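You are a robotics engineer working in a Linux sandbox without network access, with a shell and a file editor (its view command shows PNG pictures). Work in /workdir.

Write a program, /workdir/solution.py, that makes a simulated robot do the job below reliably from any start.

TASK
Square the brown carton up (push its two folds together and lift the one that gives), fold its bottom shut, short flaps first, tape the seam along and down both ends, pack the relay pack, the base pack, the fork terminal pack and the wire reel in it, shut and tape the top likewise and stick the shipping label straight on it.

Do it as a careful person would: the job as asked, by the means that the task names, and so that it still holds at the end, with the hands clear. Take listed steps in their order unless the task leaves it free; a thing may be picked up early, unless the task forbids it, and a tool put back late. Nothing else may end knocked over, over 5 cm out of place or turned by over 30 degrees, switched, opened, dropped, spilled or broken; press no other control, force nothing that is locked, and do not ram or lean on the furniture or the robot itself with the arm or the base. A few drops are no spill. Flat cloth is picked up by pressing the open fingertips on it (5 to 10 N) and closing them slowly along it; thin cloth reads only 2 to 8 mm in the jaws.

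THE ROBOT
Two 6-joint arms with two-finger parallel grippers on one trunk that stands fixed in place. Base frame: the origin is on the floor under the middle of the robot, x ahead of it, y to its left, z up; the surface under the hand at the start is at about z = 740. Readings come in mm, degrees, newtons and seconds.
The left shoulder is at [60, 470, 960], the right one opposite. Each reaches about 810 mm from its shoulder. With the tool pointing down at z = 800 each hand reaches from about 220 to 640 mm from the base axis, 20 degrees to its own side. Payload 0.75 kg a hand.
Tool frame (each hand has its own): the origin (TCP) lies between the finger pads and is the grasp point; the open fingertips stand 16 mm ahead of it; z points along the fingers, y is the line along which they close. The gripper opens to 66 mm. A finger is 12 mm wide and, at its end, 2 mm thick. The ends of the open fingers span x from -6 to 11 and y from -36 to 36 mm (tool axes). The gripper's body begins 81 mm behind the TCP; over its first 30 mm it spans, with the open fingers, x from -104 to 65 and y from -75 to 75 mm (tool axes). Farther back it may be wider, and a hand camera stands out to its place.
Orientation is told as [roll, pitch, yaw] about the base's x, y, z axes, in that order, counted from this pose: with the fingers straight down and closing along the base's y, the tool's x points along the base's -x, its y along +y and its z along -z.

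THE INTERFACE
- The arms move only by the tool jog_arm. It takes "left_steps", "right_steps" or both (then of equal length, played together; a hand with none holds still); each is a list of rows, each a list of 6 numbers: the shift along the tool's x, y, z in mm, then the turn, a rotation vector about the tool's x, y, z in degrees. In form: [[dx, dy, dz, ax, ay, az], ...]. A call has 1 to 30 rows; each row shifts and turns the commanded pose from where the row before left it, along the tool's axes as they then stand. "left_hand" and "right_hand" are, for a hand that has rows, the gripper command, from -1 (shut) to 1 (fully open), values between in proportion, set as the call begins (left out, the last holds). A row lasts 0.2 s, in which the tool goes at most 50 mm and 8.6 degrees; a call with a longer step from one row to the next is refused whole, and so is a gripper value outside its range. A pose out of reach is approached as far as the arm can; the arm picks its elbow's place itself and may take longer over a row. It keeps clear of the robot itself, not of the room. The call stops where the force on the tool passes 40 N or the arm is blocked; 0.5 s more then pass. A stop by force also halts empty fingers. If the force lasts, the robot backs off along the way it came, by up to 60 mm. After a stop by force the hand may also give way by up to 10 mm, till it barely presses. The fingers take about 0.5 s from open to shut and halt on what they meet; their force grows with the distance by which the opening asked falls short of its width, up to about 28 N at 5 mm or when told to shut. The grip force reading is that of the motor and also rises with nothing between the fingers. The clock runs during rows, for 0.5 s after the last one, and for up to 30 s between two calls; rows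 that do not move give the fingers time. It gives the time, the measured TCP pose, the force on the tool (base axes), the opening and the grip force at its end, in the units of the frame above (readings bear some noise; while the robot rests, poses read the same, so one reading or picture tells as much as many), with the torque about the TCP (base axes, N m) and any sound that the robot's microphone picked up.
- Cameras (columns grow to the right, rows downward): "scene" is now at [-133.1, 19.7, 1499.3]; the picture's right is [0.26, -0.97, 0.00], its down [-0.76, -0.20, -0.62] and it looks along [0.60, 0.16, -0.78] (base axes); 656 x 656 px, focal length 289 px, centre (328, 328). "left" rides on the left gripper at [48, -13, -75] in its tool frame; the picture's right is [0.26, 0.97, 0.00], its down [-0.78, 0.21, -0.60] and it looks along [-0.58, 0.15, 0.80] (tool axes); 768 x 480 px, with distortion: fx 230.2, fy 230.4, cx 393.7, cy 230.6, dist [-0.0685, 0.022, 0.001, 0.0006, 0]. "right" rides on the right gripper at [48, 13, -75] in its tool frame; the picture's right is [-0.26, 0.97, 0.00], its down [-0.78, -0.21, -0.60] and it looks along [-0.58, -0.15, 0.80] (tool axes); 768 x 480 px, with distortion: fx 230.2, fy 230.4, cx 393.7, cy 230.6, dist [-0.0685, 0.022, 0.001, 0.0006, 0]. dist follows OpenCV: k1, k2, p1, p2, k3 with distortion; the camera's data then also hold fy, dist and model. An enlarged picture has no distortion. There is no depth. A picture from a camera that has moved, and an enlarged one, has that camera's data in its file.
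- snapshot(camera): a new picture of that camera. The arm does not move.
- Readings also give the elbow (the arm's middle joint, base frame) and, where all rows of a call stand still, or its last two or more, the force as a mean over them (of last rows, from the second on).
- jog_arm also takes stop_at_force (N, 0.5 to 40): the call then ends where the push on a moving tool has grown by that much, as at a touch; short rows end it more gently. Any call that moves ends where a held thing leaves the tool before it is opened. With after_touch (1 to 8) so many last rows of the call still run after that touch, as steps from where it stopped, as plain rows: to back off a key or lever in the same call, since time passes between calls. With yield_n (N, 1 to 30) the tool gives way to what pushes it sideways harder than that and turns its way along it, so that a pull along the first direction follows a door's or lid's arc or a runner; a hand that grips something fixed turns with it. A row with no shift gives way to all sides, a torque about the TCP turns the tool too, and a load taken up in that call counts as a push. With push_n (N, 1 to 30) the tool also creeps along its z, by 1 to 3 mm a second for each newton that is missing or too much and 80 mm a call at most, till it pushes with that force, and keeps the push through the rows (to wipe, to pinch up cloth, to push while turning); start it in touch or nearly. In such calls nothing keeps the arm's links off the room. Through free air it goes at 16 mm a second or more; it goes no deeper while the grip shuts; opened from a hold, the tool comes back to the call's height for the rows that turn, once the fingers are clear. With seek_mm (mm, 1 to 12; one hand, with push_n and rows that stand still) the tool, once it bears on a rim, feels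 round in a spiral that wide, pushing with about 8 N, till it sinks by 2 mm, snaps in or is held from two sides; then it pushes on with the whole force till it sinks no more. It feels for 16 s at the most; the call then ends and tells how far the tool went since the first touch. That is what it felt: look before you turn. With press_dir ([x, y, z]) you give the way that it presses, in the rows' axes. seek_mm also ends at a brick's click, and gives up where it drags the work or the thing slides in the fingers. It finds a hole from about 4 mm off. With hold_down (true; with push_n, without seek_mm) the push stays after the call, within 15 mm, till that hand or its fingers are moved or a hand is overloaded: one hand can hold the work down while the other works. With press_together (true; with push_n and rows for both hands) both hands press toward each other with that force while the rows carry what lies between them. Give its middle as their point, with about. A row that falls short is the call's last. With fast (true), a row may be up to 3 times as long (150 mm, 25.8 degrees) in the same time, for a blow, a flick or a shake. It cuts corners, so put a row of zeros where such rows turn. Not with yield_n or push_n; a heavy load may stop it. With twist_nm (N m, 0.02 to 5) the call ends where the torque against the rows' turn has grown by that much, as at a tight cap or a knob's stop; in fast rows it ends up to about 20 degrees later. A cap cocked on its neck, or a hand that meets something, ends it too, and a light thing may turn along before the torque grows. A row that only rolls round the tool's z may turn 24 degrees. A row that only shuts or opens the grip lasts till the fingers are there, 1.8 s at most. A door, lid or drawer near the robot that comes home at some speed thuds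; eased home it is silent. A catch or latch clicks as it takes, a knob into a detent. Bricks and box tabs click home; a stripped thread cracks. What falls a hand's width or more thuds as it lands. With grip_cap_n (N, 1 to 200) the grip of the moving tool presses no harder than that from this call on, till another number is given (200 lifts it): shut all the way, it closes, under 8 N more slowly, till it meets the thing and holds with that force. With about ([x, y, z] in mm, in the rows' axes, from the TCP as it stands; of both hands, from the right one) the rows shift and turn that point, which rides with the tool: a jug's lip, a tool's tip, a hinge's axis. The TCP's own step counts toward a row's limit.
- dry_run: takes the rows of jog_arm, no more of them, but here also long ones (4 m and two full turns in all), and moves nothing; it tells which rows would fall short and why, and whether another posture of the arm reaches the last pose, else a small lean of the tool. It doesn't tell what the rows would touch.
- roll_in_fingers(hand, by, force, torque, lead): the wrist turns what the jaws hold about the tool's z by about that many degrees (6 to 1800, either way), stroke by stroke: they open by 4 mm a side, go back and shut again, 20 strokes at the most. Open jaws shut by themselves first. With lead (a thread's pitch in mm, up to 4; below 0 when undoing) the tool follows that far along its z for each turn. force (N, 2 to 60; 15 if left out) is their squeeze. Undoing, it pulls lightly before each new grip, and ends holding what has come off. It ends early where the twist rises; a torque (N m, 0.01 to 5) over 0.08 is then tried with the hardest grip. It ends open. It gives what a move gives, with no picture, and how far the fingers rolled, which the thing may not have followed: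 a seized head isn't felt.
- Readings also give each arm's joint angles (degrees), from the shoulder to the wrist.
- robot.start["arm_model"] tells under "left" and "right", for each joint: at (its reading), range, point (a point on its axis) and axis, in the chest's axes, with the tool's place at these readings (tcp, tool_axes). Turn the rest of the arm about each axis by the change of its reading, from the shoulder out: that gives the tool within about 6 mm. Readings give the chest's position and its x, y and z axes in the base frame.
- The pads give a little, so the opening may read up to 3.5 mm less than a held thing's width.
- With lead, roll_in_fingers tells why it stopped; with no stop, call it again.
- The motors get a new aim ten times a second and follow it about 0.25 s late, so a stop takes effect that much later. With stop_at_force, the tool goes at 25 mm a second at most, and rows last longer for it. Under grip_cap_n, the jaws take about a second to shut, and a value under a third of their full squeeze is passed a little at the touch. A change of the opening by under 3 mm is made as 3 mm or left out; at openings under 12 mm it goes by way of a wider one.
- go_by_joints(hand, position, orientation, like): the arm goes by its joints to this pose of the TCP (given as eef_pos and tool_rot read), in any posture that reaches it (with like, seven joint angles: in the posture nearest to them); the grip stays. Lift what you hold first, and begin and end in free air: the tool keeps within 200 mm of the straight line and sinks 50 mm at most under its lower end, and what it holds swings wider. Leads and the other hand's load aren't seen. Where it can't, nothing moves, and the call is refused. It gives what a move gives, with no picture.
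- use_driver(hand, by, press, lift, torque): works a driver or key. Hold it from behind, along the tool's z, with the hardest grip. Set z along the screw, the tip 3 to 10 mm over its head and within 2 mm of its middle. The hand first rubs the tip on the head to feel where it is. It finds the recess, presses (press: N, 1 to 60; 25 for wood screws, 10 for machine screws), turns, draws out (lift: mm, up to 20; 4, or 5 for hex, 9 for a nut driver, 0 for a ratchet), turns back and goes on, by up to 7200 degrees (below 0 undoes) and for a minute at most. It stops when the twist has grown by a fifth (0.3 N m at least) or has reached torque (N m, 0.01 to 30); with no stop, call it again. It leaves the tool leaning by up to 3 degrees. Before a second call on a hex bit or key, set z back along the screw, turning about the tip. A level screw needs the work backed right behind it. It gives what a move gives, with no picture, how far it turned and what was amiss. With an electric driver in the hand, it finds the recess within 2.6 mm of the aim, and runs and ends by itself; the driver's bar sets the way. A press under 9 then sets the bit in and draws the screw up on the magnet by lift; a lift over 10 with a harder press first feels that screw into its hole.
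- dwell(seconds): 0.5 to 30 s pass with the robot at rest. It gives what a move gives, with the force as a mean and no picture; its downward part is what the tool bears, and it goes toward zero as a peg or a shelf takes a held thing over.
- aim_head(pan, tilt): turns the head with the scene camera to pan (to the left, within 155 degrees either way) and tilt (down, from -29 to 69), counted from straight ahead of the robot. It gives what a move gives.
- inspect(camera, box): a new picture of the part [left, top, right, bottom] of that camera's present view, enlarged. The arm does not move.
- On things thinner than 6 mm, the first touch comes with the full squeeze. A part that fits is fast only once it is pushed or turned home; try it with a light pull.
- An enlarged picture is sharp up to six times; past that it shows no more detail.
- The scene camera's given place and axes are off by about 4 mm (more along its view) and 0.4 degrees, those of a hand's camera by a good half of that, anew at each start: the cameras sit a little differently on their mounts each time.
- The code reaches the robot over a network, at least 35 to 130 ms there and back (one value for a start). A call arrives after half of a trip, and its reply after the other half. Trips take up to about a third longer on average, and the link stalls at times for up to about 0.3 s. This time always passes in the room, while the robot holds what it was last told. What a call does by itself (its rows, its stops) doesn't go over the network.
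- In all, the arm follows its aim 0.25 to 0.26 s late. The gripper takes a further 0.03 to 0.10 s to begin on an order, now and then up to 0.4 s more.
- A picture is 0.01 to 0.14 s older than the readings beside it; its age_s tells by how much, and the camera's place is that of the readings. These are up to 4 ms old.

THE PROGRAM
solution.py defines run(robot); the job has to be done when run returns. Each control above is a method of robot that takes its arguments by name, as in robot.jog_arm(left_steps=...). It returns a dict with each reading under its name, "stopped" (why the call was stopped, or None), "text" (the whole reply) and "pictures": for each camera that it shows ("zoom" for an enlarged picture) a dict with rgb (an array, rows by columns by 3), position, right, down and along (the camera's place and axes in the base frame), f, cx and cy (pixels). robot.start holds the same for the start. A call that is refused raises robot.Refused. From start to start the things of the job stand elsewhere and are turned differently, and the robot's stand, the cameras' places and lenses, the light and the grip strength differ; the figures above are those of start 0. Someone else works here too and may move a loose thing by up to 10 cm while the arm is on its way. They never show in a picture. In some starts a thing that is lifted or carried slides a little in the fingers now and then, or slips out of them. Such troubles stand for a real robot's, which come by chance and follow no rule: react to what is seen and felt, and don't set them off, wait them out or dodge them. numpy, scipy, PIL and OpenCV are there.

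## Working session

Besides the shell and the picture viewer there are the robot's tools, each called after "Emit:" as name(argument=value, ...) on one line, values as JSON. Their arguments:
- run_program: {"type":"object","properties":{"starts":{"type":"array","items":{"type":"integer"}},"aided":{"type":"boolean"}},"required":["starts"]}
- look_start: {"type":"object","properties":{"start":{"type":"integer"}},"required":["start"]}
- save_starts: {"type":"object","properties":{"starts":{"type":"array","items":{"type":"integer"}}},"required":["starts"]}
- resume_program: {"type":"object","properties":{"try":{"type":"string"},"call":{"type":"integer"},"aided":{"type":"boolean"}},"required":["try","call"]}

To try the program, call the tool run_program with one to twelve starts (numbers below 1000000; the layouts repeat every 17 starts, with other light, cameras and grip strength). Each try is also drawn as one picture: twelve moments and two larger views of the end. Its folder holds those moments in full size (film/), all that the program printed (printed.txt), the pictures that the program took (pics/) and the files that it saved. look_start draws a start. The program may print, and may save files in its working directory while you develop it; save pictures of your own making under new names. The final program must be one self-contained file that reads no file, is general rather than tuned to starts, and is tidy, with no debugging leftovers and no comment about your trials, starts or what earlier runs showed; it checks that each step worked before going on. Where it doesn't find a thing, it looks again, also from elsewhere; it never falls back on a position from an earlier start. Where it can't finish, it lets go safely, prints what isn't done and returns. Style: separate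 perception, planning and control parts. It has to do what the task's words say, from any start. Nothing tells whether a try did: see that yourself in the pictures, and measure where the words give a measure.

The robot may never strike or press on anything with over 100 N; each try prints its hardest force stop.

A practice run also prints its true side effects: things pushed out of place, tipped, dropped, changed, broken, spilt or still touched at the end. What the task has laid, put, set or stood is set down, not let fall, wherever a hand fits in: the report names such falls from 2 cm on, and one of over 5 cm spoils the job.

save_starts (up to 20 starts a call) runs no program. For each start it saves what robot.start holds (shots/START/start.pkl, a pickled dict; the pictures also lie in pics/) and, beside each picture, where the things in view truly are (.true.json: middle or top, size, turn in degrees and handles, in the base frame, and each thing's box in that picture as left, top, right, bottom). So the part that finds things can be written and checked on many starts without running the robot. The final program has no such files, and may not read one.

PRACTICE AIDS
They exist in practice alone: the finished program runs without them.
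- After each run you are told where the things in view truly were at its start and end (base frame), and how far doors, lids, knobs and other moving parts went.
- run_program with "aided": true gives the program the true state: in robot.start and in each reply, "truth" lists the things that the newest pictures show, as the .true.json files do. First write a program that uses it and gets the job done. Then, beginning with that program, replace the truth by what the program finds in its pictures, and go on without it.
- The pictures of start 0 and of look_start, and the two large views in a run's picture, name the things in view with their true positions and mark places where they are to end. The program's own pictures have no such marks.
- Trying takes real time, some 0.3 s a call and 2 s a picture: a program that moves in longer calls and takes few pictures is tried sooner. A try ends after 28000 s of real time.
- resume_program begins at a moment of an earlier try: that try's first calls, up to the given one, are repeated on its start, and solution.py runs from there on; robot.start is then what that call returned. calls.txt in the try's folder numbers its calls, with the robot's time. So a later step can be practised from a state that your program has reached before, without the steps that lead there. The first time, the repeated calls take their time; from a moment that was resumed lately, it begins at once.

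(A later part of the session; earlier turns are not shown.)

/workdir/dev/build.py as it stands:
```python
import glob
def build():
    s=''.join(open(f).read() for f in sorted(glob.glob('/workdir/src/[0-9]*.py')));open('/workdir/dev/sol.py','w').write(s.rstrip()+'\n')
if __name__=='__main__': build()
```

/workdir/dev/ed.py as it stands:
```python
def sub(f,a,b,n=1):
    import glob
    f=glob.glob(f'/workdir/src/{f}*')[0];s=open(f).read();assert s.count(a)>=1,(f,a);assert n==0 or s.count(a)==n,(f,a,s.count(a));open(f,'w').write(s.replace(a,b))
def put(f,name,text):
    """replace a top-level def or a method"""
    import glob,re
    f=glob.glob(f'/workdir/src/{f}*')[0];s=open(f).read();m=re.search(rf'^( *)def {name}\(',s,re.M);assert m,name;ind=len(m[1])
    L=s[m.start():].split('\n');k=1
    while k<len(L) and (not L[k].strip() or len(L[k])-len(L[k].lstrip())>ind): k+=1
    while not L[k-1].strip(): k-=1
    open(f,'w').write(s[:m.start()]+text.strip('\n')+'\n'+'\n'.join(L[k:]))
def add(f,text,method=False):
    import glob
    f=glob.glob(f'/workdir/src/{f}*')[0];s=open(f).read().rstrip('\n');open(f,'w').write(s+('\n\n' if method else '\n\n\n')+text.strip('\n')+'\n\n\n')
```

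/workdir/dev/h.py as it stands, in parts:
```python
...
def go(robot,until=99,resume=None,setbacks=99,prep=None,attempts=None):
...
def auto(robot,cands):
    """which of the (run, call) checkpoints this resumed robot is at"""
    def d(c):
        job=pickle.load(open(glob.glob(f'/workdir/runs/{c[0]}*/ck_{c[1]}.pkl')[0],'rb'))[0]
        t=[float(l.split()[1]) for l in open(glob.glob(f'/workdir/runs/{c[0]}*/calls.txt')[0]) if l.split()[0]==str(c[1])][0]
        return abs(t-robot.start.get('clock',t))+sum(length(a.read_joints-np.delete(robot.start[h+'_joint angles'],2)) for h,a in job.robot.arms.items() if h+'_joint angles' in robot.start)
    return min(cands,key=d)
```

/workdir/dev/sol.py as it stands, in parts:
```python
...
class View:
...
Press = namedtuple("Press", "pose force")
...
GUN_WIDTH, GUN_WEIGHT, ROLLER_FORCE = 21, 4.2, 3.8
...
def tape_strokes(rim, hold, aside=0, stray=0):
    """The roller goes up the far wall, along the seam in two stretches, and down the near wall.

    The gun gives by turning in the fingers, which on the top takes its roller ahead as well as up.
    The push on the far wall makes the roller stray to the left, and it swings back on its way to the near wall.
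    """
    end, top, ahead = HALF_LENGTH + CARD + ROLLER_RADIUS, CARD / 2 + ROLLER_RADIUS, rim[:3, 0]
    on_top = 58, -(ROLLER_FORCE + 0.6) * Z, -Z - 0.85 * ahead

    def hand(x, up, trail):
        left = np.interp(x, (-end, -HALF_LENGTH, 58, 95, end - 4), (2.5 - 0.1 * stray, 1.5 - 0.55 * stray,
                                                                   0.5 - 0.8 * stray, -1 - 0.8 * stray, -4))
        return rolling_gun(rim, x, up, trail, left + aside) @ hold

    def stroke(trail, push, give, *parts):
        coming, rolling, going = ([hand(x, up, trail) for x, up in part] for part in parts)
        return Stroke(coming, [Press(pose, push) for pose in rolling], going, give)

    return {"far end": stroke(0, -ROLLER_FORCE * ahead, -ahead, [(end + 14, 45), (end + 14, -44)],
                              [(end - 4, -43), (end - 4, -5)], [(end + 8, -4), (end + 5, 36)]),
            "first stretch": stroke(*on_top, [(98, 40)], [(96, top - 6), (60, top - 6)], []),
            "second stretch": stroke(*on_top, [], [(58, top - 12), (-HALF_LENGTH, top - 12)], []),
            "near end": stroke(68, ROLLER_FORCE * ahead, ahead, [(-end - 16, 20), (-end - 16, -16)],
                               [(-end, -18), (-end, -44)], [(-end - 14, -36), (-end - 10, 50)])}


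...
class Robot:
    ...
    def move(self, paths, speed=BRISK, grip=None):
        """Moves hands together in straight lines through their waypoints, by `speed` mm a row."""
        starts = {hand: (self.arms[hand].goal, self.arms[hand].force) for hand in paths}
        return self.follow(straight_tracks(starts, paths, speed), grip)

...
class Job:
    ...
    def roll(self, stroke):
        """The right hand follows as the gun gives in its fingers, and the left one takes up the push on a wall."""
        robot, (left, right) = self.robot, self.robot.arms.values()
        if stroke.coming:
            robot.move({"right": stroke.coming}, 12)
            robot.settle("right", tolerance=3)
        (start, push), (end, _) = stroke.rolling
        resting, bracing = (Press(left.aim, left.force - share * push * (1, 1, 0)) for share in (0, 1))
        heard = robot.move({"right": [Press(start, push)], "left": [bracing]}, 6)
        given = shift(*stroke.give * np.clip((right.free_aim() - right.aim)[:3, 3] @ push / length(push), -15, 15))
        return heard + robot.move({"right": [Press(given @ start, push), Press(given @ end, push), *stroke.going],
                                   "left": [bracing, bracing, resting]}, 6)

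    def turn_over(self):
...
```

```bash
cd /workdir && grep -n "roll" runs/110_start151/log.txt | sed -e 's/C\[[^]]*\] y[-0-9]* t[0-9.]*//' | cut -c1-260 | head -60
```

```text
27:242 t522 jog_ roll:2264  r[ 488 -120  398] o22 rol[140  -1  35] q[ 40  66 124] TRUE[137   6  38] d0 lean-2/1  fb=90 ft=4 kb=89 kt=-1 kw=91 lb=91 lw=91
28:243 t523 jog_ roll:2264  r[ 488 -119  376] o22 rol[140  -1  12] q[ 41  62 120] TRUE[137   6  15] d0 lean-2/1  fb=90 ft=4 kb=89 kt=-1 kw=91 lb=91 lw=91
29:244 t524 jog_ roll:2264  r[ 488 -119  356] o22 rol[140   0  -8] q[ 43  59 117] TRUE[137   6  -5] d0 lean-2/1  fb=90 ft=4 kb=89 kt=-1 kw=91 lb=91 lw=91
30:245 t525 jog_ roll:2264  r[ 488 -120  336] o22 rol[142  -1 -28] q[ 44  56 113] TRUE[140   4 -26] d0 lean-2/1  fb=90 ft=4 kb=89 kt=-1 kw=91 lb=91 lw=91
31:246 t526 jog_ roll:2264  r[ 488 -120  323] o22 rol[141  -1 -41] q[ 45  55 111] TRUE[139   7 -38] d0 lean-2/1  fb=90 ft=4 kb=89 kt=-1 kw=91 lb=91 lw=91
32:247 t527 jog_ roll:2264  r[ 487 -120  322] o22 rol[139  -2 -42] q[ 46  55 111] TRUE[135   5 -39] d0 lean-2/1  fb=90 ft=4 kb=89 kt=-1 kw=91 lb=91 lw=91
33:248 t528 jog_ roll:2265  r[ 487 -121  321] o22 rol[139  -4 -42] q[ 45  55 112] TRUE[137   4 -40] d0 lean-1/1  fb=90 ft=4 kb=89 kt=-1 kw=91 lb=91 lw=91
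34:249 t528 jog_ roll:2265  r[ 487 -121  321] o22 rol[139  -4 -42] q[ 45  55 112] TRUE[137   3 -40] d1 lean-1/0  fb=90 ft=4 kb=89 kt=-1 kw=91 lb=91 lw=91
35:250 t530 jog_ roll:2268  l[270 -71 186] o50 r[ 478 -117  320] o22 rol[126  -3 -43] q[ 45  55 113] TRUE[126   4 -41] d1 lean-1/0  fb=90 ft=4 kb=89 kt=-1 kw=91 lb=91 lw=91 heard: rip
36:251 t530 jog_ roll:2268  l[270 -71 186] o51 r[ 467 -113  321] o23 rol[110  -2 -42] q[ 46  54 114] TRUE[125   6 -43] d6 lean-2/0  fb=90 ft=4 kb=89 kt=-1 kw=91 lb=91 lw=91
37:252 t532 jog_ roll:2268  l[271 -72 186] o52 r[ 463 -111  320] o24 rol[104  -3 -42] q[ 46  54 115] TRUE[127   6 -44] d8 lean-1/1  fb=90 ft=4 kb=89 kt=-1 kw=91 lb=91 lw=91
38:253 t532 jog_ roll:2268  l[271 -72 186] o52 r[ 463 -111  320] o24 rol[104  -3 -42] q[ 46  55 115] TRUE[124   5 -44] d7 lean-1/1  fb=90 ft=4 kb=89 kt=-1 kw=91 lb=91 lw=91
39:254 t533 jog_ roll:2270  l[271 -72 186] o51 r[ 457 -109  322] o24 rol[ 99  -2 -40] q[ 46  53 115] TRUE[124   5 -44] d9 lean-1/0  fb=90 ft=4 kb=89 kt=-1 kw=91 lb=91 lw=91
40:255 t534 jog_ roll:2270  l[270 -71 186] o51 r[ 451 -108  326] o25 rol[ 92  -2 -36] q[ 45  53 116] TRUE[126   5 -39] d11 lean-1/0  fb=90 ft=5 kb=89 kt=-1 kw=91 lb=91 lw=91
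41:256 t535 jog_ roll:2270  l[270 -71 186] o51 r[ 451 -108  337] o25 rol[ 91  -2 -25] q[ 44  55 118] TRUE[126   3 -30] d11 lean-1/0  fb=90 ft=5 kb=89 kt=-1 kw=91 lb=91 lw=91 heard: rip
42:257 t536 jog_ roll:2270  l[271 -72 186] o51 r[ 451 -107  346] o25 rol[ 92  -1 -16] q[ 43  56 120] TRUE[127   2 -20] d11 lean-0/-0  fb=90 ft=5 kb=89 kt=-1 kw=91 lb=91 lw=91
43:258 t537 jog_ roll:2270  l[271 -72 186] o51 r[ 449 -107  356] o25 rol[90 -2 -6] q[ 43  57 121] TRUE[127   4  -9] d12 lean-1/0  fb=90 ft=5 kb=89 kt=-1 kw=91 lb=91 lw=91 heard: rip
44:259 t538 jog_ roll:2270  l[271 -72 186] o51 r[ 460 -108  361] o24 rol[102   1  -2] q[ 43  59 120] TRUE[125   6  -6] d8 lean-1/1  fb=90 ft=5 kb=89 kt=-1 kw=91 lb=91 lw=91
45:260 t539 jog_ roll:2270  l[270 -71 186] o50 r[ 475 -116  360] o22 rol[124  -1  -4] q[ 43  59 118] TRUE[125   7  -6] d2 lean-2/1  fb=90 ft=5 kb=89 kt=-1 kw=91 lb=91 lw=91
46:261 t540 jog_ roll:2270  l[270 -71 187] o50 r[ 481 -118  368] o22 rol[133  -2   4] q[ 42  61 119] TRUE[134   4   1] d2 lean-2/1  fb=90 ft=5 kb=89 kt=-1 kw=91 lb=91 lw=91
47:262 t541 jog_ roll:2270  l[270 -71 187] o50 r[ 481 -119  376] o22 rol[133  -4  12] q[ 41  62 121] TRUE[135   4  10] d2 lean-2/1  fb=90 ft=5 kb=89 kt=-1 kw=91 lb=91 lw=91
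48:263 t542 jog_ roll:2270  l[270 -71 187] o50 r[ 480 -118  389] o22 rol[132  -2  25] q[ 40  63 122] TRUE[134   4  22] d2 lean-2/1  fb=90 ft=5 kb=89 kt=-1 kw=91 lb=91 lw=91
49:264 t543 jog_ roll:2270  l[270 -71 187] o50 r[ 479 -118  398] o22 rol[131  -3  34] q[ 40  65 124] TRUE[133   4  31] d2 lean-2/0  fb=90 ft=5 kb=89 kt=-1 kw=91 lb=91 lw=91
50:265 t544 jog_ roll:2270  l[270 -71 187] o50 r[ 479 -119  401] o22 rol[130  -3  37] q[ 39  65 124] TRUE[131   3  35] d1 lean-2/0  fb=90 ft=5 kb=89 kt=-1 kw=91 lb=91 lw=91
51:266 t545 jog_ roll:2270  l[270 -71 187] o50 r[ 479 -119  401] o22 rol[130  -3  37] q[ 39  65 124] TRUE[132   3  34] d2 lean-2/0  fb=90 ft=5 kb=89 kt=-1 kw=91 lb=91 lw=91
72:286 t564 jog_ roll:2264  r[286 -55 345] o22 rol[104  -1  47] q[100 -36  26] TRUE[109   3  48] d1 lean-0/1  fb=90 kb=89 kw=91 lb=91 lw=91 rb=91
73:287 t565 jog_ roll:2264  r[286 -55 345] o22 rol[104  -1  47] q[100 -36  26] TRUE[109   3  48] d1 lean-0/1  fb=90 kb=89 kw=91 lb=91 lw=91 rb=91
74:288 t566 jog_ roll:2265  r[283 -51 342] o22 rol[97  2 41] q[101 -35  26] TRUE[103   5  44] d2 lean-0/1  fb=90 kb=89 kw=91 lb=91 lw=91 rb=91
75:289 t567 jog_ roll:2265  r[283 -50 342] o22 rol[96  3 40] q[101 -35  26] TRUE[101   7  42] d2 lean-0/1  fb=90 kb=89 kw=91 lb=91 lw=91 rb=91
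76:290 t568 jog_ roll:2265  r[284 -54 341] o22 rol[98 -2 39] q[101 -36  26] TRUE[103   2  41] d2 lean-0/1  fb=90 kb=89 kw=91 lb=91 lw=91 rb=91
77:291 t569 jog_ roll:2265  r[284 -54 341] o22 rol[98 -2 39] q[101 -36  27] TRUE[102   2  40] d1 lean-0/0  fb=90 kb=89 kw=91 lb=91 lw=91 rb=91
78:292 t570 jog_ roll:2268  l[270 -71 187] o50 r[283 -54 329] o22 rol[95 -3 25] q[ 99 -36  31] TRUE[99  1 26] d1 lean-1/-0  fb=90 kb=89 kw=91 lb=91 lw=91 rb=91
79:293 t571 jog_ roll:2268  l[270 -71 187] o50 r[282 -53 320] o22 rol[93 -1 14] q[ 96 -35  34] TRUE[97  2 16] d2 lean-1/0  fb=90 kb=90 kw=91 lb=91 lw=91 rb=91
80:294 t572 jog_ roll:2268  l[270 -71 186] o50 r[280 -50 313] o22 rol[90  2  8] q[ 93 -35  38] TRUE[98  3 15] d4 lean-1/-0  fb=90 kb=90 kw=91 lb=91 lw=91 rb=91 heard: rip
81:295 t573 jog_ roll:2268  l[270 -71 186] o50 r[279 -51 309] o23 rol[88  0  3] q[ 93 -35  39] TRUE[99  3 14] d5 lean-1/-0  fb=90 kb=90 kw=91 lb=91 lw=91 rb=91
82:296 t574 jog_ roll:2268  l[270 -71 186] o50 r[278 -50 310] o23 rol[87  2  2] q[ 93 -35  39] TRUE[100   3  16] d6 lean-1/-0  fb=90 kb=90 kw=91 lb=91 lw=91 rb=91
83:297 t575 jog_ roll:2270  l[270 -71 186] o50 r[276 -50 305] o23 rol[86  0 -1] q[ 91 -36  41] TRUE[102   2  16] d7 lean-1/-0  fb=90 kb=90 kw=91 lb=91 lw=91 rb=91
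84:298 t576 jog_ roll:2270  l[270 -71 186] o50 r[270 -49 305] o24 rol[79 -2 -3] q[ 93 -38  40] TRUE[94  0 14] d7 lean-1/-1  fb=90 kb=90 kw=91 lb=91 lw=91 rb=91
85:299 t576 jog_ roll:2270  l[270 -71 186] o50 r[260 -45 303] o24 rol[68 -2 -3] q[ 94 -39  40] TRUE[83  0 14] d7 lean-1/-1  fb=90 kb=90 kw=91 lb=91 lw=91 rb=91 heard: rip
86:300 t578 jog_ roll:2270  l[270 -71 186] o50 r[251 -41 303] o24 rol[59 -1 -3] q[ 94 -41  40] TRUE[74  2 15] d7 lean-1/-1  fb=90 kb=90 kw=91 lb=91 lw=91 rb=91 heard: rip
87:301 t578 jog_ roll:2270  l[270 -71 186] o50 r[246 -40 303] o24 rol[54 -1 -3] q[ 95 -42  41] TRUE[70  2 15] d7 lean-1/-1  fb=90 kb=90 kw=91 lb=91 lw=91 rb=91
88:302 t580 jog_ roll:2270  l[270 -71 186] o50 r[246 -40 303] o24 rol[54 -1 -3] q[ 95 -42  41] TRUE[70  2 15] d7 lean-1/-1  fb=90 kb=90 kw=91 lb=91 lw=91 rb=91
89:303 t580 jog_ roll:2270  l[270 -71 186] o50 r[246 -40 303] o24 rol[53 -1 -3] q[ 95 -42  40] TRUE[69  1 15] d7 lean-1/-1  fb=90 kb=90 kw=91 lb=91 lw=91 rb=91
```

```bash
cd /workdir && cat dev/tp.py; python3 dev/tp.py 109 | cut -c1-250
```

```text
"""tape summary per taping: est/true y and z at stroke ends"""
import sys,re,glob
for f in sorted(glob.glob(f'/workdir/runs/{sys.argv[1]}*/log.txt')):
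    runs=[];last=None
    for l in open(f):
        if 'take_gun' in l and (not runs or runs[-1]): runs.append([])
        m=re.search(r' (roll|run_tape):(\d+).*rol\[([^]]*)\].*TRUE\[([^]]*)\] d(\S+) lean(\S+)',l)
        if m:
            e,t=[list(map(int,x.split())) for x in m.group(3,4)];h=''.join(w[0] for w in re.findall('rip|snap|thud',l))
            if runs[-1] and runs[-1][-1][0]==m[2]: h=runs[-1].pop()[5]+h
            runs[-1].append((m[2],e,t,m[5],m[6],h,m[1]))
    for r in runs:
        if not r: continue
        L=sorted({int(x[0]) for x in r if x[6]=='roll'})[-2:];r=[x for x in r if int(x[0]) in L]
        print(f.split('/')[-2][-3:],' | '.join(f"{t[0]},{t[2]} y{e[1]}/{t[1]} d{d} {ln.split('/')[1]}° {h}".strip() for _,e,t,d,ln,h,_ in r))
111 128,-48 y-3/3 d4 -1° r | 135,31 y-2/0 d0 -1° r | 108,15 y3/1 d4 -1° r | 78,15 y1/3 d6 -0° r | 77,15 y5/5 d7 -0° | -88,15 y0/1 d7 -1° rrrrr | -113,-15 y0/1 d-2 -0° r | -130,44 y2/4 d-3 1° r
111 127,-48 y-2/2 d6 -1° r | 132,26 y-4/2 d1 -0° r | 107,16 y3/4 d5 0° r | 74,14 y0/3 d6 0° r | 74,15 y4/4 d7 -0° | -93,16 y2/-2 d8 -1° rrrrr | -125,-16 y5/-1 d-3 -1° r | -132,48 y5/-1 d-1 -1° r
130 129,-38 y-5/1 d4 -0° r | 129,38 y-5/-2 d1 1° r | 91,15 y4/9 d2 1° r | 60,15 y1/5 d2 -0° r | 61,16 y2/7 d3 -0° | -106,14 y2/4 d3 -1° rrrrr | -121,-11 y1/3 d-1 -0° r | -141,50 y3/5 d-1 1° r
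130 126,-41 y-3/4 d4 -1° r | 131,34 y-2/5 d2 0° r | 92,15 y0/7 d2 1° r | 63,15 y-3/6 d3 1° r | 61,15 y0/8 d4 1° | -103,14 y-1/11 d5 3° rrrrr | -128,-13 y1/14 d-1 3° r | -141,49 y1/14 d-1 2° r
138 128,-42 y-4/4 d5 -1° r | 129,38 y-4/4 d1 0° r | 90,15 y5/8 d3 1° r | 62,14 y2/5 d3 0° r | 63,15 y4/6 d4 -0° | -100,15 y2/4 d5 1° rrrrr | -124,-19 y1/3 d-1 1° r | -140,43 y4/7 d-1 2° r
138 127,-43 y-3/2 d5 -1° r | 128,31 y-4/4 d1 -1° r | 91,14 y0/3 d2 1° r | 63,15 y-3/2 d3 1° r | 62,14 y-1/0 d5 -0° | -102,14 y0/3 d5 1° rrrrr | -126,-24 y-3/1 d-2 0° r | -148,38 y3/5 d-3 1° r
141 130,-42 y-1/1 d8 1° | 128,36 y-2/-3 d1 1° r | 93,16 y3/0 d3 -1° sr | 63,15 y0/1 d6 -0° r | 63,15 y2/2 d6 -0° | -103,14 y-1/-2 d7 -0° rrrrr | -123,-23 y1/-3 d-6 -2° r | -153,28 y3/-1 d-9 0° r
141 130,-39 y-1/3 d8 0° r | 135,38 y-4/-7 d1 0° r | 95,13 y4/1 d3 -1° sr | 68,14 y2/1 d6 -1° r | 68,14 y3/0 d6 -2° | -100,14 y2/-2 d8 -3° rrrrr | -121,-22 y2/-1 d-5 -2° | -148,31 y5/0 d-7 -1° r
141 130,-39 y6/7 d8 0° r | 129,37 y2/-1 d1 1° r | 95,14 y10/7 d4 -1° r | 66,13 y6/7 d6 -1° r | 66,14 y8/5 d7 -2° | -103,15 y6/1 d9 -3° rrrrr | -123,-23 y4/-4 d-5 -4° r | -150,32 y8/4 d-8 -1° r
141 128,-40 y1/2 d8 -0° | 135,35 y-1/0 d2 0° rr | 94,16 y0/1 d4 -0° r | 62,15 y-2/2 d6 -0° r | 62,15 y-1/1 d6 -1° | -104,16 y-2/1 d8 -1° rrrrr | -125,-9 y1/3 d0 -0° r | -139,56 y3/6 d1 -0° r
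142 130,-43 y-4/0 d5 -0° r | 132,35 y-4/1 d1 1° r | 97,16 y1/4 d3 1° r | 68,15 y-2/1 d4 0° r | 67,15 y1/1 d5 0° | -98,14 y-2/2 d6 1° rrrrr | -123,-21 y-1/0 d-2 -1° r | -147,40 y2/6 d-2 -1° r
142 129,-44 y-3/1 d5 -0° r | 130,28 y-5/2 d1 0° r | 96,15 y0/4 d3 0° r | 67,16 y-3/4 d4 0° r | 67,16 y0/4 d6 0° | -97,15 y-1/8 d7 1° rrrrr | -126,-14 y1/11 d1 2° r | -137,50 y2/10 d1 2° r
143 130,-41 y-4/-1 d4 -1° r | 132,39 y-2/-1 d1 0° r | 97,15 y1/1 d3 -1° r | 68,15 y1/2 d4 -1° r | 68,16 y2/2 d5 -1° | -99,15 y-1/5 d5 -0° rrrrr | -120,-16 y-1/2 d-1 -1° r | -137,44 y3/5 d-1 -1° r
143 127,-39 y-3/2 d5 -1° r | 132,38 y-3/3 d2 0° r | 94,15 y-1/3 d3 -0° r | 62,15 y-3/4 d3 0° r | 63,15 y-1/4 d4 0° | -101,14 y-3/5 d5 -0° rrrrr | -125,-10 y0/10 d2 1° r | -140,52 y2/13 d2 1° r
150 131,-39 y-4/1 d4 -1° r | 135,40 y-2/3 d1 -0° r | 98,15 y2/5 d2 0° r | 68,15 y1/3 d2 -1° r | 69,16 y3/5 d4 0° | -95,15 y-2/1 d4 -1° rrrrr | -112,-12 y-1/5 d-1 -0° r | -131,49 y3/7 d-1 0° r
150 126,-40 y-2/1 d4 -2° r | 132,35 y-3/2 d1 -0° r | 97,16 y-1/2 d2 0° r | 63,14 y-1/4 d2 -0° r | 63,14 y1/4 d3 -0° | -105,14 y1/8 d4 0° rrrrr | -123,-10 y0/8 d1 1° r | -135,53 y3/11 d0 1° r
151 130,-44 y-1/0 d7 -1° | 133,35 y-1/-1 d1 -1° r | 103,15 y3/1 d5 -1° sr | 72,15 y1/2 d7 -0° r | 71,14 y2/3 d7 -0° | -94,14 y1/3 d8 -1° rrrrr | -123,-21 y2/-2 d-3 -2° r | -140,36 y4/2 d-4 -1° r
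151 129,-44 y0/3 d7 -1° | 134,34 y-3/-3 d1 -0° r | 104,14 y6/5 d4 -1° sr | 75,15 y3/5 d7 -1° rr | 74,13 y5/6 d6 -1° | -90,14 y3/4 d9 -1° rrrrr | -117,-23 y2/1 d-3 -1° r | -137,34 y4/5 d-5 -0° r
151 130,-42 y7/11 d7 -0° r | 136,35 y3/7 d2 1° r | 104,15 y7/9 d6 0° sr | 73,13 y4/7 d7 -0° r | 73,14 y6/5 d8 -1° r | -89,15 y4/-2 d11 -3° rrrrr | -124,-24 y6/-4 d-4 -3° r | -141,30 y8/-3 d-6 -3° r
151 130,-44 y-6/-2 d7 1° r | 135,36 y-8/-5 d1 1° | 106,15 y-2/1 d5 1° sr | 74,13 y-4/-1 d6 1° r | 73,14 y-1/1 d7 1° | -91,15 y-2/-3 d9 -1° rrrrr | -122,-19 y-2/-7 d-3 -1° r | -139,34 y1/-2 d-5 0° r
151 130,-46 y7/13 d7 0° r | 134,32 y5/7 d1 0° | 106,14 y12/13 d5 -0° sr | 74,14 y10/12 d7 -0° r | 74,14 y12/10 d7 -1° | -91,15 y8/3 d10 -3° rrrrr | -124,-24 y11/1 d-5 -3° r | -141,32 y14/6 d-6 -2° r
151 129,-44 y-10/-8 d7 -0° | 134,32 y-11/-13 d1 -0° r | 105,14 y-4/-6 d5 -1° sr | 75,14 y-5/-4 d8 -0° r | 74,14 y-4/-4 d8 -0° | -89,15 y-5/-8 d10 -1° rs | -110,-14 y-10/-10 d1 -0° r | -126,50 y-7/-9 d1 0° r
151 131,-44 y-2/2 d7 -0° r | 132,35 y-4/-4 d1 -0° | 106,14 y2/0 d5 -1° sr | 75,13 y-1/1 d6 -1° r | 74,14 y3/2 d7 -1° | -90,14 y0/0 d9 -2° rrrr | -121,-23 y3/0 d-4 -2° r | -140,32 y4/4 d-6 -1° r
151 130,-41 y1/6 d7 0° | 132,40 y-3/-2 d1 0° r | 104,16 y5/1 d5 -1° sr | 73,15 y1/1 d6 -0° r | 73,14 y3/4 d7 -0° | -92,16 y2/1 d9 -1° rrrrr | -123,-21 y3/-3 d-5 -2° r | -141,34 y4/1 d-6 -1° r
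152 130,-41 y-4/0 d5 -1° r | 136,39 y-3/1 d1 -0° r | 100,14 y4/8 d3 0° r | 72,14 y3/9 d4 0° r | 72,15 y3/8 d6 0° | -91,15 y1/12 d7 1° rrrrr | -117,-18 y1/5 d-1 -1° r | -136,42 y4/9 d-2 -1° r
152 128,-41 y-1/3 d5 -1° r | 131,33 y-1/5 d1 0° r | 99,15 y-3/1 d4 0° r | 69,15 y-6/2 d6 1° r | 68,15 y-3/1 d6 0° | -96,14 y-2/3 d7 1° rrrrr | -126,-13 y-1/7 d1 0° r | -138,51 y1/8 d1 -0° r
155 129,-41 y-5/1 d6 -1° r | 129,39 y-4/3 d1 -1° r | 92,14 y1/4 d3 0° r | 63,15 y-2/3 d3 1° r | 61,14 y-1/5 d4 1° | -101,14 y0/3 d5 0° rrrrr | -122,-11 y0/4 d1 1° r | -135,51 y1/3 d1 1° r
155 126,-43 y-5/2 d4 -1° r | 129,30 y-4/7 d1 0° r | 91,15 y-1/6 d2 1° r | 61,15 y-5/2 d3 1° r | 61,16 y0/4 d5 1° | -102,14 y-3/2 d4 1° rrrrr | -125,-12 y-1/5 d1 1° r | -137,52 y2/8 d2 1° r
161 129,-38 y-3/3 d3 1° r | 137,39 y-2/0 d1 1° rr | 100,16 y5/5 d2 0° r | 70,15 y3/4 d2 -0° r | 69,16 y5/5 d3 0° | -95,16 y1/1 d4 -0° rrrrr | -113,-14 y-1/2 d-2 0° r | -132,48 y4/4 d-2 1° r
161 126,-39 y-5/-2 d3 -1° r | 133,34 y-5/0 d1 0° r | 98,16 y2/5 d2 1° r | 69,15 y1/4 d2 -0° r | 69,16 y3/5 d4 -0° | -96,16 y2/8 d4 1° rrrrr | -124,-12 y3/12 d-1 1° r | -133,49 y5/13 d-2 1° r
174 129,-38 y-3/2 d4 0° r | 133,41 y0/1 d1 1° rr | 94,16 y6/8 d2 1° r | 64,14 y4/6 d1 0° r | 64,15 y5/7 d3 1° | -99,16 y4/3 d3 0° rrrrr | -122,-16 y1/2 d-1 1° r | -136,46 y4/3 d-1 1° r
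174 127,-40 y-6/-1 d4 0° r | 130,33 y-4/0 d1 1° r | 92,14 y1/4 d2 1° r | 63,16 y-1/3 d3 1° r | 62,16 y1/3 d4 1° | -101,16 y1/3 d5 1° rrrrr | -126,-13 y0/6 d0 1° r | -138,53 y2/8 d1 1° r
```

```bash
cd /workdir && python3 - <<'E'
import sys;sys.path.insert(0,'dev')
from ed import *
sub('60','''        return heard + robot.move({"right": [Press(given @ start, push), Press(given @ end, push), *stroke.going],
                                   "left": [bracing, bracing, resting]}, 6)
''','''        heard += robot.move({"right": [Press(given @ start, push), Press(given @ end, push)]}, 6)
        if stroke.going:
            heard += robot.move({"right": stroke.going, "left": [resting]}, 6)
        return heard
''')
sub('46','stroke(0, -ROLLER_FORCE * ahead, -ahead, [','stroke(0, -ROLLER_FORCE * ahead, 0.2 * Z - ahead, [')
sub('46','The gun gives by turning in the fingers, which on the top takes its roller ahead as well as up.','The gun gives by turning in the fingers, which takes its roller down on the far wall and ahead on the top.')
E
python3 dev/build.py
cat > solution.py <<'E'
import sys;sys.path.insert(0,'/workdir/dev')
import h
def run(robot): h.go(robot,until=8,resume=h.auto(robot,[('109_start151',219),('109_start141',243)]),attempts=4)
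E
grep checkpoint runs/109_start141/log.txt | sed -n 15,30p | tr '\n' ' '
```

```text
== checkpoint 178 4 == checkpoint 190 4 == checkpoint 191 5 == checkpoint 191 5 == checkpoint 212 5 == checkpoint 213 6 == checkpoint 213 6 == checkpoint 226 6 == checkpoint 227 7 == checkpoint 227 7 == checkpoint 243 8 == checkpoint 243 8 == checkpoint 299 8 == checkpoint 365 8 == checkpoint 429 8 == checkpoint 432 9 
```

Emit:
resume_program(try="109_start151", call=219, aided=true)

```text
start 151: the program ran to its end; ended at 620 s after 62 calls; force stops 0; side effects: none; picture: runs/111_start151/film.png
truly, at the start (base frame, mm): brown carton middle [400.0, -175.0, 742.0], turned -90.0 degrees; relay pack middle [312.0, 54.0, 759.0], turned 12.0 degrees; brown carton inside top [355.0, -175.0, 818.0], turned -90.0 degrees; base pack middle [346.0, 180.0, 757.0], turned -156.0 degrees; fork terminal pack middle [425.0, 30.0, 755.0], turned -93.0 degrees; wire reel middle [434.0, 217.0, 758.0], turned -106.0 degrees; shipping label middle [530.0, 60.0, 815.0], turned -90.0 degrees; label feeder middle [556.0, 60.0, 777.0], turned -90.0 degrees; brown carton left bottom flap middle [315.0, -140.0, 748.0], turned to 0.0 degrees (shut 90.0, open 0.0); brown carton front bottom flap middle [311.0, -175.0, 742.0], turned to 0.0 degrees (shut 90.0, open 0.0); brown carton left wall middle [400.0, -140.0, 748.0], turned to 2.0 degrees (shut 90.0, open 0.0); brown carton left top flap middle [485.0, -140.0, 748.0], turned to 0.0 degrees (shut 90.0, open 0.0); brown carton back bottom flap middle [311.0, -325.0, 751.0], turned to 0.0 degrees (shut 90.0, open 0.0); brown carton front top flap middle [489.0, -175.0, 742.0], turned to 0.0 degrees (shut 90.0,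 open 0.0); brown carton back wall middle [400.0, -325.0, 751.0], turned to 178.0 degrees (shut 90.0, open 0.0); brown carton back top flap middle [489.0, -325.0, 751.0], turned to 0.0 degrees (shut 90.0, open 0.0)
truly, at the end (base frame, mm): brown carton middle [317.0, -154.0, 866.0], turned -16.0 degrees; relay pack middle [280.0, 116.0, 759.0], turned 92.0 degrees; brown carton inside top [338.0, -80.0, 911.0], turned -16.0 degrees; base pack middle [346.0, 180.0, 757.0], turned -156.0 degrees; fork terminal pack middle [420.0, 119.0, 755.0], turned -90.0 degrees; wire reel middle [434.0, 217.0, 758.0], turned -106.0 degrees; shipping label middle [530.0, 60.0, 815.0], turned -90.0 degrees; red tape gun middle [423.0, -569.0, 769.0], turned 10.0 degrees; brown carton front bottom flap middle [327.0, -117.0, 917.0], turned to 90.3 degrees (shut 90.0, open 0.0)
truly, parts that move: brown carton left bottom flap turns from 90 (shut) to 0 (open) degrees: 0 at the start, 0 to 90.8 on the way, 90 at the end; brown carton front bottom flap turns from 90 (shut) to 0 (open) degrees: 0 at the start, 0 to 90.4 on the way, 90.3 at the end; brown carton left wall turns from 90 (shut) to 0 (open) degrees: 2 at the start, 2 to 91.2 on the way, 91.2 at the end; brown carton left top flap turns from 90 (shut) to 0 (open) degrees: 0 at the start, 0 to 0 on the way, 0 at the end; brown carton back bottom flap turns from 90 (shut) to 0 (open) degrees: 0 at the start, 0 to 90.4 on the way, 90.3 at the end; brown carton front top flap turns from 90 (shut) to 0 (open) degrees: 0 at the start, 0 to 4.3 on the way, 0.5 at the end; brown carton back wall turns from 90 (shut) to 0 (open) degrees: 178 at the start, 88.8 to 178 on the way, 88.8 at the end; brown carton back top flap turns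 from 90 (shut) to 0 (open) degrees: 0 at the start, -1 to 0 on the way, -1 at the end
DONE
8:219,278, end 281 248s
```

Emit:
resume_program(try="109_start141", call=243, aided=true)

```text
start 141: the program ran to its end; ended at 828 s after 134 calls; force stops 0; side effects: none; picture: runs/112_start141/film.png
truly, at the start (base frame, mm): brown carton middle [371.0, -149.0, 742.0], turned -62.0 degrees; relay pack middle [320.0, 43.0, 759.0], turned -92.0 degrees; brown carton inside top [331.0, -170.0, 818.0], turned -62.0 degrees; base pack middle [367.0, 136.0, 757.0], turned 168.0 degrees; fork terminal pack middle [442.0, 239.0, 755.0], turned 129.0 degrees; wire reel middle [551.0, 165.0, 758.0], turned -110.0 degrees; shipping label middle [545.0, 12.0, 815.0], turned -111.0 degrees; brown carton left wall middle [355.0, -118.0, 748.0], turned to 2.0 degrees (shut 90.0, open 0.0); brown carton left bottom flap middle [279.0, -158.0, 748.0], turned to 0.0 degrees (shut 90.0, open 0.0); brown carton front bottom flap middle [292.0, -190.0, 742.0], turned to 0.0 degrees (shut 90.0, open 0.0); brown carton left top flap middle [430.0, -79.0, 748.0], turned to 0.0 degrees (shut 90.0, open 0.0); brown carton front top flap middle [450.0, -108.0, 742.0], turned to 0.0 degrees (shut 90.0, open 0.0); brown carton back wall middle [440.0, -282.0, 751.0], turned to 178.0 degrees (shut 90.0, open 0.0); brown carton back bottom flap middle [361.0, -323.0, 751.0], turned to 0.0 degrees (shut 90.0, open 0.0); label feeder middle [569.0, 3.0, 777.0], turned -111.0 degrees; brown carton back top flap middle [519.0, -241.0, 751.0], turned to 0.0 degrees (shut 90.0, open 0.0)
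truly, at the end (base frame, mm): brown carton middle [297.0, -135.0, 866.0], turned -23.0 degrees; relay pack middle [545.0, 309.0, 759.0], turned -91.0 degrees; brown carton inside top [328.0, -64.0, 911.0], turned -23.0 degrees; base pack middle [445.0, 308.0, 757.0], turned 89.0 degrees; fork terminal pack middle [277.0, 310.0, 755.0], turned 90.0 degrees; wire reel middle [355.0, 311.0, 758.0], turned -110.0 degrees; shipping label middle [545.0, 12.0, 815.0], turned -111.0 degrees; red tape gun middle [417.0, -619.0, 769.0], turned 8.0 degrees
truly, parts that move: brown carton left wall turns from 90 (shut) to 0 (open) degrees: 2 at the start, 2 to 135 on the way, 87.8 at the end; brown carton left bottom flap turns from 90 (shut) to 0 (open) degrees: 0 at the start, 0 to 145.1 on the way, 90 at the end; brown carton front bottom flap turns from 90 (shut) to 0 (open) degrees: 0 at the start, -1.4 to 90.4 on the way, 90.3 at the end; brown carton left top flap turns from 90 (shut) to 0 (open) degrees: 0 at the start, 0 to 0 on the way, 0 at the end; brown carton front top flap turns from 90 (shut) to 0 (open) degrees: 0 at the start, -0.5 to 7.2 on the way, 1.3 at the end; brown carton back wall turns from 90 (shut) to 0 (open) degrees: 178 at the start, 45 to 178 on the way, 92.2 at the end; brown carton back bottom flap turns from 90 (shut) to 0 (open) degrees: 0 at the start, -1.4 to 90.3 on the way, 90.3 at the end; brown carton back top flap turns from 90 (shut) to 0 (open) degrees: 0 at the start, -0.4 to 3.3 on the way, 0.9 at the end
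DONE
8:243,306,374, end 377 543s
```

```bash
cd /workdir && sed -i 's/\})\[-2:\];r=/})[-3:];r=/' dev/tp.py && python3 dev/tp.py 111; python3 dev/tp.py 112
```

```text
151 124,-45 y-3/4 d6 0° | 126,-6 y-2/1 d11 0° rr | 130,33 y-6/2 d1 1° | 99,14 y-1/3 d5 1° r | 69,14 y-3/4 d7 1° r | 70,16 y-1/3 d8 1° | -95,15 y0/1 d10 0° rrrrr | -127,-13 y-1/2 d1 -1° r | -127,-33 y1/1 d1 -1° r | -146,51 y3/5 d1 -1°
141 130,-40 y-1/1 d8 1° | 131,-1 y-2/-4 d13 1° r | 132,38 y-3/-6 d1 1° | 100,16 y6/-1 d4 -2° sr | 69,15 y3/0 d7 -1° r | 68,14 y4/-1 d7 -1° | -96,16 y2/-10 d10 -4° rrs | -123,-27 y4/-3 d-6 -2° r | -123,-56 y3/-5 d-9 -1° r | -151,27 y4/-5 d-9 -1°
141 130,-38 y1/4 d8 0° | 128,1 y1/2 d12 1° rr | 131,39 y-3/-6 d1 1° | 97,15 y7/2 d3 -1° r | 68,15 y4/2 d5 -2° r | 67,14 y4/2 d5 -1° | -99,15 y2/-4 d7 -2° rrrrr | -121,-16 y3/0 d-4 -3° r | -122,-48 y1/-2 d-7 -2° r | -146,37 y5/1 d-7 -2°
```

```bash
cd /workdir && cat > dev/lint.py <<'E'
import ast,re,collections
src=open('/workdir/dev/sol.py').read();t=ast.parse(src)
words=collections.Counter(n.id for n in ast.walk(t) if isinstance(n,ast.Name) and isinstance(n.ctx,ast.Load))
attrs=collections.Counter(n.attr for n in ast.walk(t) if isinstance(n,ast.Attribute) and isinstance(n.ctx,ast.Load))
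for n in t.body:
    names=[]
    if isinstance(n,(ast.FunctionDef,ast.ClassDef)): names=[n.name]
    elif isinstance(n,ast.Assign): names=[x.id for tg in n.targets for x in ast.walk(tg) if isinstance(x,ast.Name)]
    elif isinstance(n,(ast.Import,ast.ImportFrom)): names=[(a.asname or a.name).split('.')[0] for a in n.names]
    for x in names:
        if not words[x] and x!='run': print('unused',x)
    if isinstance(n,ast.ClassDef):
        for m in n.body:
            if isinstance(m,ast.FunctionDef) and not attrs[m.name] and not m.name.startswith('__'): print('unused method',n.name,m.name)
for f in ast.walk(t):
    if isinstance(f,ast.FunctionDef):
        used={n.id for n in ast.walk(f) if isinstance(n,ast.Name) and isinstance(n.ctx,ast.Load)}
        for a in f.args.args:
            if a.arg not in used and a.arg!='self': print('unused arg',f.name,a.arg)
        for n in ast.walk(f):
            if isinstance(n,ast.Name) and isinstance(n.ctx,ast.Store) and n.id not in used and n.id!='_': print('unused local',f.name,n.id)
for n in ast.walk(t):
    if isinstance(n,ast.Attribute) and isinstance(n.ctx,ast.Store) and not attrs[n.attr]: print('unused attr',n.attr)
for i,l in enumerate(src.split('\n'),1):
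    if len(l)>120: print('long',i,len(l),l.strip()[:130])
print(len(src.split('\n')),'lines')
E
python3 dev/lint.py
```

```text
long 343 124 GUN_WITH_TAPE = shape_of(*GUN, np.vstack([drum(*ROLLER[:2], ROLLER_RADIUS, (-24, 24), 12), block((75,), (35,), (-24, 24))]))
long 930 122 return [Thing(label @ shift(26), (118, 120, FEEDER_HEIGHT)), Thing(label, (LABEL_LENGTH, LABEL_WIDTH, FEEDER_HEIGHT)),
long 1174 123 carrying = [(start, 0, rolls[0], slope), (start, 85, rolls[0], 0), *((high, 0, roll, 0) for roll in steps(*rolls, 45)),
long 1194 123 return {hand: [rim @ from_side(hand, (side * (inward - HALF_LENGTH - CARD / 2), -side * 16, up - SHORT_HINGE_DROP), 77)
long 1218 123 return {hand: rim @ shift(0, side * (HALF_WIDTH + CARD / 2), up) @ rx(side * angle) @ shift(z=back) @ pinches[hand]
long 1259 123 stages += [(Press(left(angle, 62 + angle / 10, 4 + angle / 12, 25 + angle / 9), weight(angle) - push(0.8 * angle)),
long 1396 123 return [label @ shift(2 - LABEL_LENGTH / 2 - back, aside, FEEDER_HEIGHT + up) @ LABEL_PINCH for back, aside, up in way]
long 1402 121 way = [(92, 120), (92, 85), *((math.sqrt(taut ** 2 - up ** 2), up) for up in (64, 48, 32, 18)), (152, 22), (175, 90)]
long 1451 126 lying = place(ORIGIN, np.vstack([lattice((-128, 128), (-262, 112), (8, 8)), lattice((-128, 128), (-245, 113), (70, 70))]))
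long 1672 123 for hand, *shortfall in re.findall(r"(left|right) hand out of.*?short by ([\d.]+) mm and ([\d.]+)", reply["text"]):
long 2302 122 return carton.holds(pose) and abs(carton.local(pose)[0] - berth.position[0]) < berth.slack + self.attempt ** 3 / 8
2373 lines
```

```bash
cd /workdir && cat src/10_geometry.py | head -60; cat src/55_eyes.py; cat dev/build.py
```

```text
"""Squares up a flat carton, shuts and tapes its bottom, packs it, shuts and tapes its top and labels it.

Lengths are in mm, angles in degrees, forces in N. Poses are 4 x 4 matrices in the base frame;
the pose of a hand is that of the point between its fingertips, with the tool's axes.
"""
import contextlib
import functools
import itertools
import math
import re
from collections import namedtuple

import cv2
import numpy as np
from scipy.spatial.transform import Rotation

# ----------------------------------------------------------------------------------------------
# Geometry
# ----------------------------------------------------------------------------------------------

X, Y, Z = np.eye(3)


def sin(angle):
    return math.sin(math.radians(angle))


def cos(angle):
    return math.cos(math.radians(angle))


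def bearing(y, x):
    return math.degrees(math.atan2(y, x))


def wrap(angle, period=360):
    return (angle + period / 2) % period - period / 2


def length(vector):
    return float(np.linalg.norm(vector))


def unit(vector):
    return np.asarray(vector, float) / length(vector)


def shift(x=0, y=0, z=0):
    return np.array([[1, 0, 0, x], [0, 1, 0, y], [0, 0, 1, z], [0, 0, 0, 1]], float)


def rx(angle):
    c, s = cos(angle), sin(angle)
    return np.array([[1, 0, 0, 0], [0, c, -s, 0], [0, s, c, 0], [0, 0, 0, 1]])


def ry(angle):
    c, s = cos(angle), sin(angle)
    return np.array([[c, 0, s, 0], [0, 1, 0, 0], [-s, 0, c, 0], [0, 0, 0, 1]])

class Eyes:
    """Takes the pictures in which things are found, and looks again from elsewhere where one is missed."""

    WHOLE_TABLE = block((200, 760), (-820, 520), (TABLE,))

    def __init__(self, robot):
        self.robot = robot
        self.near_edge = 0

    def overview(self):
        return self.robot.look("scene", self.WHOLE_TABLE)

    def close_up(self, pose, shape, margin, camera="scene"):
        points = place(pose, np.reshape(shape, (-1, 3)))
        return self.robot.look(camera, points[:, None] + block((-margin, margin), (-margin, margin), (0,)))

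    def find(self, fit, spot, expected):
        """Fits a thing where it is expected, else where it is spotted, at last with the head turned."""
        def look():
            if expected is not None:
                with contextlib.suppress(Setback):
                    return fit(expected)
            return fit(spot(self.overview()))

        with contextlib.suppress(Setback):
            return look()
        with self.robot.head_turned():
            return look()

    def item_near(self, name, carton, pose, camera="scene"):
        around = carton if carton and carton.holds(pose) else None
        return fit_item(self.close_up(pose, 20 * Z, 85, camera), ITEMS[name], pose, around)

    def item(self, name, gun, carton=None, expected=None):
        known = shape_of(*place(gun, GUN), *(carton.bodies() if carton else ()))
        return self.find(functools.partial(self.item_near, name, carton),
                         lambda view: spot_item(view, ITEMS[name], known), expected)

    def is_item_at(self, name, carton, pose, hand):
        """A hand over an item may hide it from the scene camera, but then sees it with its own."""
        for camera, slack in (("scene", 3), (hand, 12)):
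            with contextlib.suppress(Setback):
                if is_same_place(ITEMS[name], self.item_near(name, carton, pose, camera).pose, pose, slack):
                    return True
        return False

    def fed_label(self, expected=None):
        return self.find(lambda pose: fit_fed_label(self.close_up(pose, FEEDER, 55), pose), spot_feeder, expected)

    def lying_gun(self, expected=None):
        return self.find(lambda pose: fit_lying_gun(self.close_up(pose, GUN, 50), pose), spot_gun, expected)

    def sleeve(self, expected=None):
        def fit(rough):
            return fit_sleeve(self.close_up(rough.pose, sleeve_shape(rough.rise), 60), rough, self.near_edge)

        return self.find(fit, lambda view: spot_sleeve(view, self.near_edge), expected)

    def bench(self, sleeve):
        bench = find_bench(self.overview(), place(sleeve.pose, FLAT_CARTON))
        self.near_edge = bench.near
        return bench

    def view_of(self, carton):
        return self.close_up(np.eye(4), carton.bodies(), 60)

    def carton(self, expected):
        return self.find(lambda rough: fit_carton(self.view_of(rough), rough, self.near_edge),
                         lambda view: spot_carton(view, expected, self.near_edge), expected)

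    def is_label_fed(self, label):
        spots = place(label, block(range(0, 50, 2), range(-30, 31, 2), (FEEDER_HEIGHT,)))
        return colour_share(self.close_up(label, FEEDER, 55), "white", spots) > 0.4


import glob
def build():
    s=''.join(open(f).read() for f in sorted(glob.glob('/workdir/src/[0-9]*.py')));open('/workdir/dev/sol.py','w').write(s.rstrip()+'\n')
if __name__=='__main__': build()
```

```bash
cd /workdir && for n in 343 930 1174 1194 1218 1259 1396 1402 1451 1672 2302; do sed -n "$((n-2)),$((n+2))p" dev/sol.py; echo ---; done
```

```text
GUN = shape_of(GUN_HANDLE, drum(34, 10.5, 52.2, (-25, 25), 32))
ROLLER, ROLLER_RADIUS = np.array([141.5, -50.5, 0]), 12
GUN_WITH_TAPE = shape_of(*GUN, np.vstack([drum(*ROLLER[:2], ROLLER_RADIUS, (-24, 24), 12), block((75,), (35,), (-24, 24))]))

HAND_BODY = np.vstack([block((-6, 11), (-36, 36), (0,)), block((-25, 25), (-75, 75), (-97, -127)),
---
    """Boxes around what has to stay where it is."""
    gun = gun @ shift(z=-GUN_HEIGHT)
    return [Thing(label @ shift(26), (118, 120, FEEDER_HEIGHT)), Thing(label, (LABEL_LENGTH, LABEL_WIDTH, FEEDER_HEIGHT)),
            Thing(gun @ shift(34, 10), (96, 104, 58)), Thing(gun @ shift(0, -33), (308, 58, 54)),
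            Thing(on_table(bench.far + 50, 0, 0), (100, 900, 320)), Thing(on_table(22, 0, 0, 45), (300, 1200, 48))]
---

    coming = [stage(start, 90, rolls[0], slope, 25), stage(start, 0, rolls[0], slope, 14)]
    carrying = [(start, 0, rolls[0], slope), (start, 85, rolls[0], 0), *((high, 0, roll, 0) for roll in steps(*rolls, 45)),
                (goal, 25, rolls[1], 10), (goal, -3, rolls[1], 12)]
    rolling = [stage(*carrying[0]), *(stage(*place, force=SQUEEZE) for place in carrying)]
---
    """Both hands push the short flaps in and sink astride the end walls, which bends the flaps far past level."""
    way = ((-52, 95), (-52, 56), (4, 42), (2, 10), (4, -32))
    return {hand: [rim @ from_side(hand, (side * (inward - HALF_LENGTH - CARD / 2), -side * 16, up - SHORT_HINGE_DROP), 77)
                   for inward, up in way] for hand, side in SIDE.items()}

---
    def stage(spot, angles, up=0, back=0):
        rim = carton._replace(pose=on_table(*spot)).rim
        return {hand: rim @ shift(0, side * (HALF_WIDTH + CARD / 2), up) @ rx(side * angle) @ shift(z=back) @ pinches[hand]
                for (hand, side), angle in zip(SIDE.items(), angles)}

---
    if not is_creased:
        stages += [(left(left_start / 2, 62, 6, 25), clamp)]
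        stages += [(Press(left(angle, 62 + angle / 10, 4 + angle / 12, 25 + angle / 9), weight(angle) - push(0.8 * angle)),
                    Press(right(90), push(0.8 * angle) - 8 * Z)) for angle in steps(0, 88, 15)]
    return {hand: list(path) for hand, path in zip(SIDE, zip(*stages))}
---
    """The left hand takes the label by its overhanging end and draws it up and off."""
    way = ((30, 30, 70), (22, 30, 6), (0, 0, 2), (10, 0, 32), (50, 0, 115), (70, 0, 150))
    return [label @ shift(2 - LABEL_LENGTH / 2 - back, aside, FEEDER_HEIGHT + up) @ LABEL_PINCH for back, aside, up in way]


---
    """The label's hanging end touches down first; the hand then keeps it taut, and at last slips out from under it."""
    taut = LABEL_LENGTH - 2
    way = [(92, 120), (92, 85), *((math.sqrt(taut ** 2 - up ** 2), up) for up in (64, 48, 32, 18)), (152, 22), (175, 90)]
    return [carton.rim @ LABEL_PLACE @ shift(LABEL_LENGTH / 2 - back, 0, up) @ LABEL_PINCH for back, up in way]

---

def squaring_place(bench, obstacles):
    lying = place(ORIGIN, np.vstack([lattice((-128, 128), (-262, 112), (8, 8)), lattice((-128, 128), (-245, 113), (70, 70))]))
    overbent = place(ORIGIN @ shift(y=HALF_LENGTH) @ rx(180 - WALL_OVERBEND), lattice((-126, 126), (0, 150), (0, 0)))
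    coming, _, _ = standing_up_paths(Sleeve(ORIGIN, 82), Carton(ORIGIN, False, OPEN))
---
                arm.sent = arm.tcp
            return int(slid_out[1]) - 1
        for hand, *shortfall in re.findall(r"(left|right) hand out of.*?short by ([\d.]+) mm and ([\d.]+)", reply["text"]):
            self.arms[hand].fallen_short += max(map(float, shortfall))
        if stop or any(self.arms[hand].fallen_short > 8 for hand in moved):
---
            raise
        pose = self.items[name].pose
        return carton.holds(pose) and abs(carton.local(pose)[0] - berth.position[0]) < berth.slack + self.attempt ** 3 / 8

    def pack(self, name):
---
```

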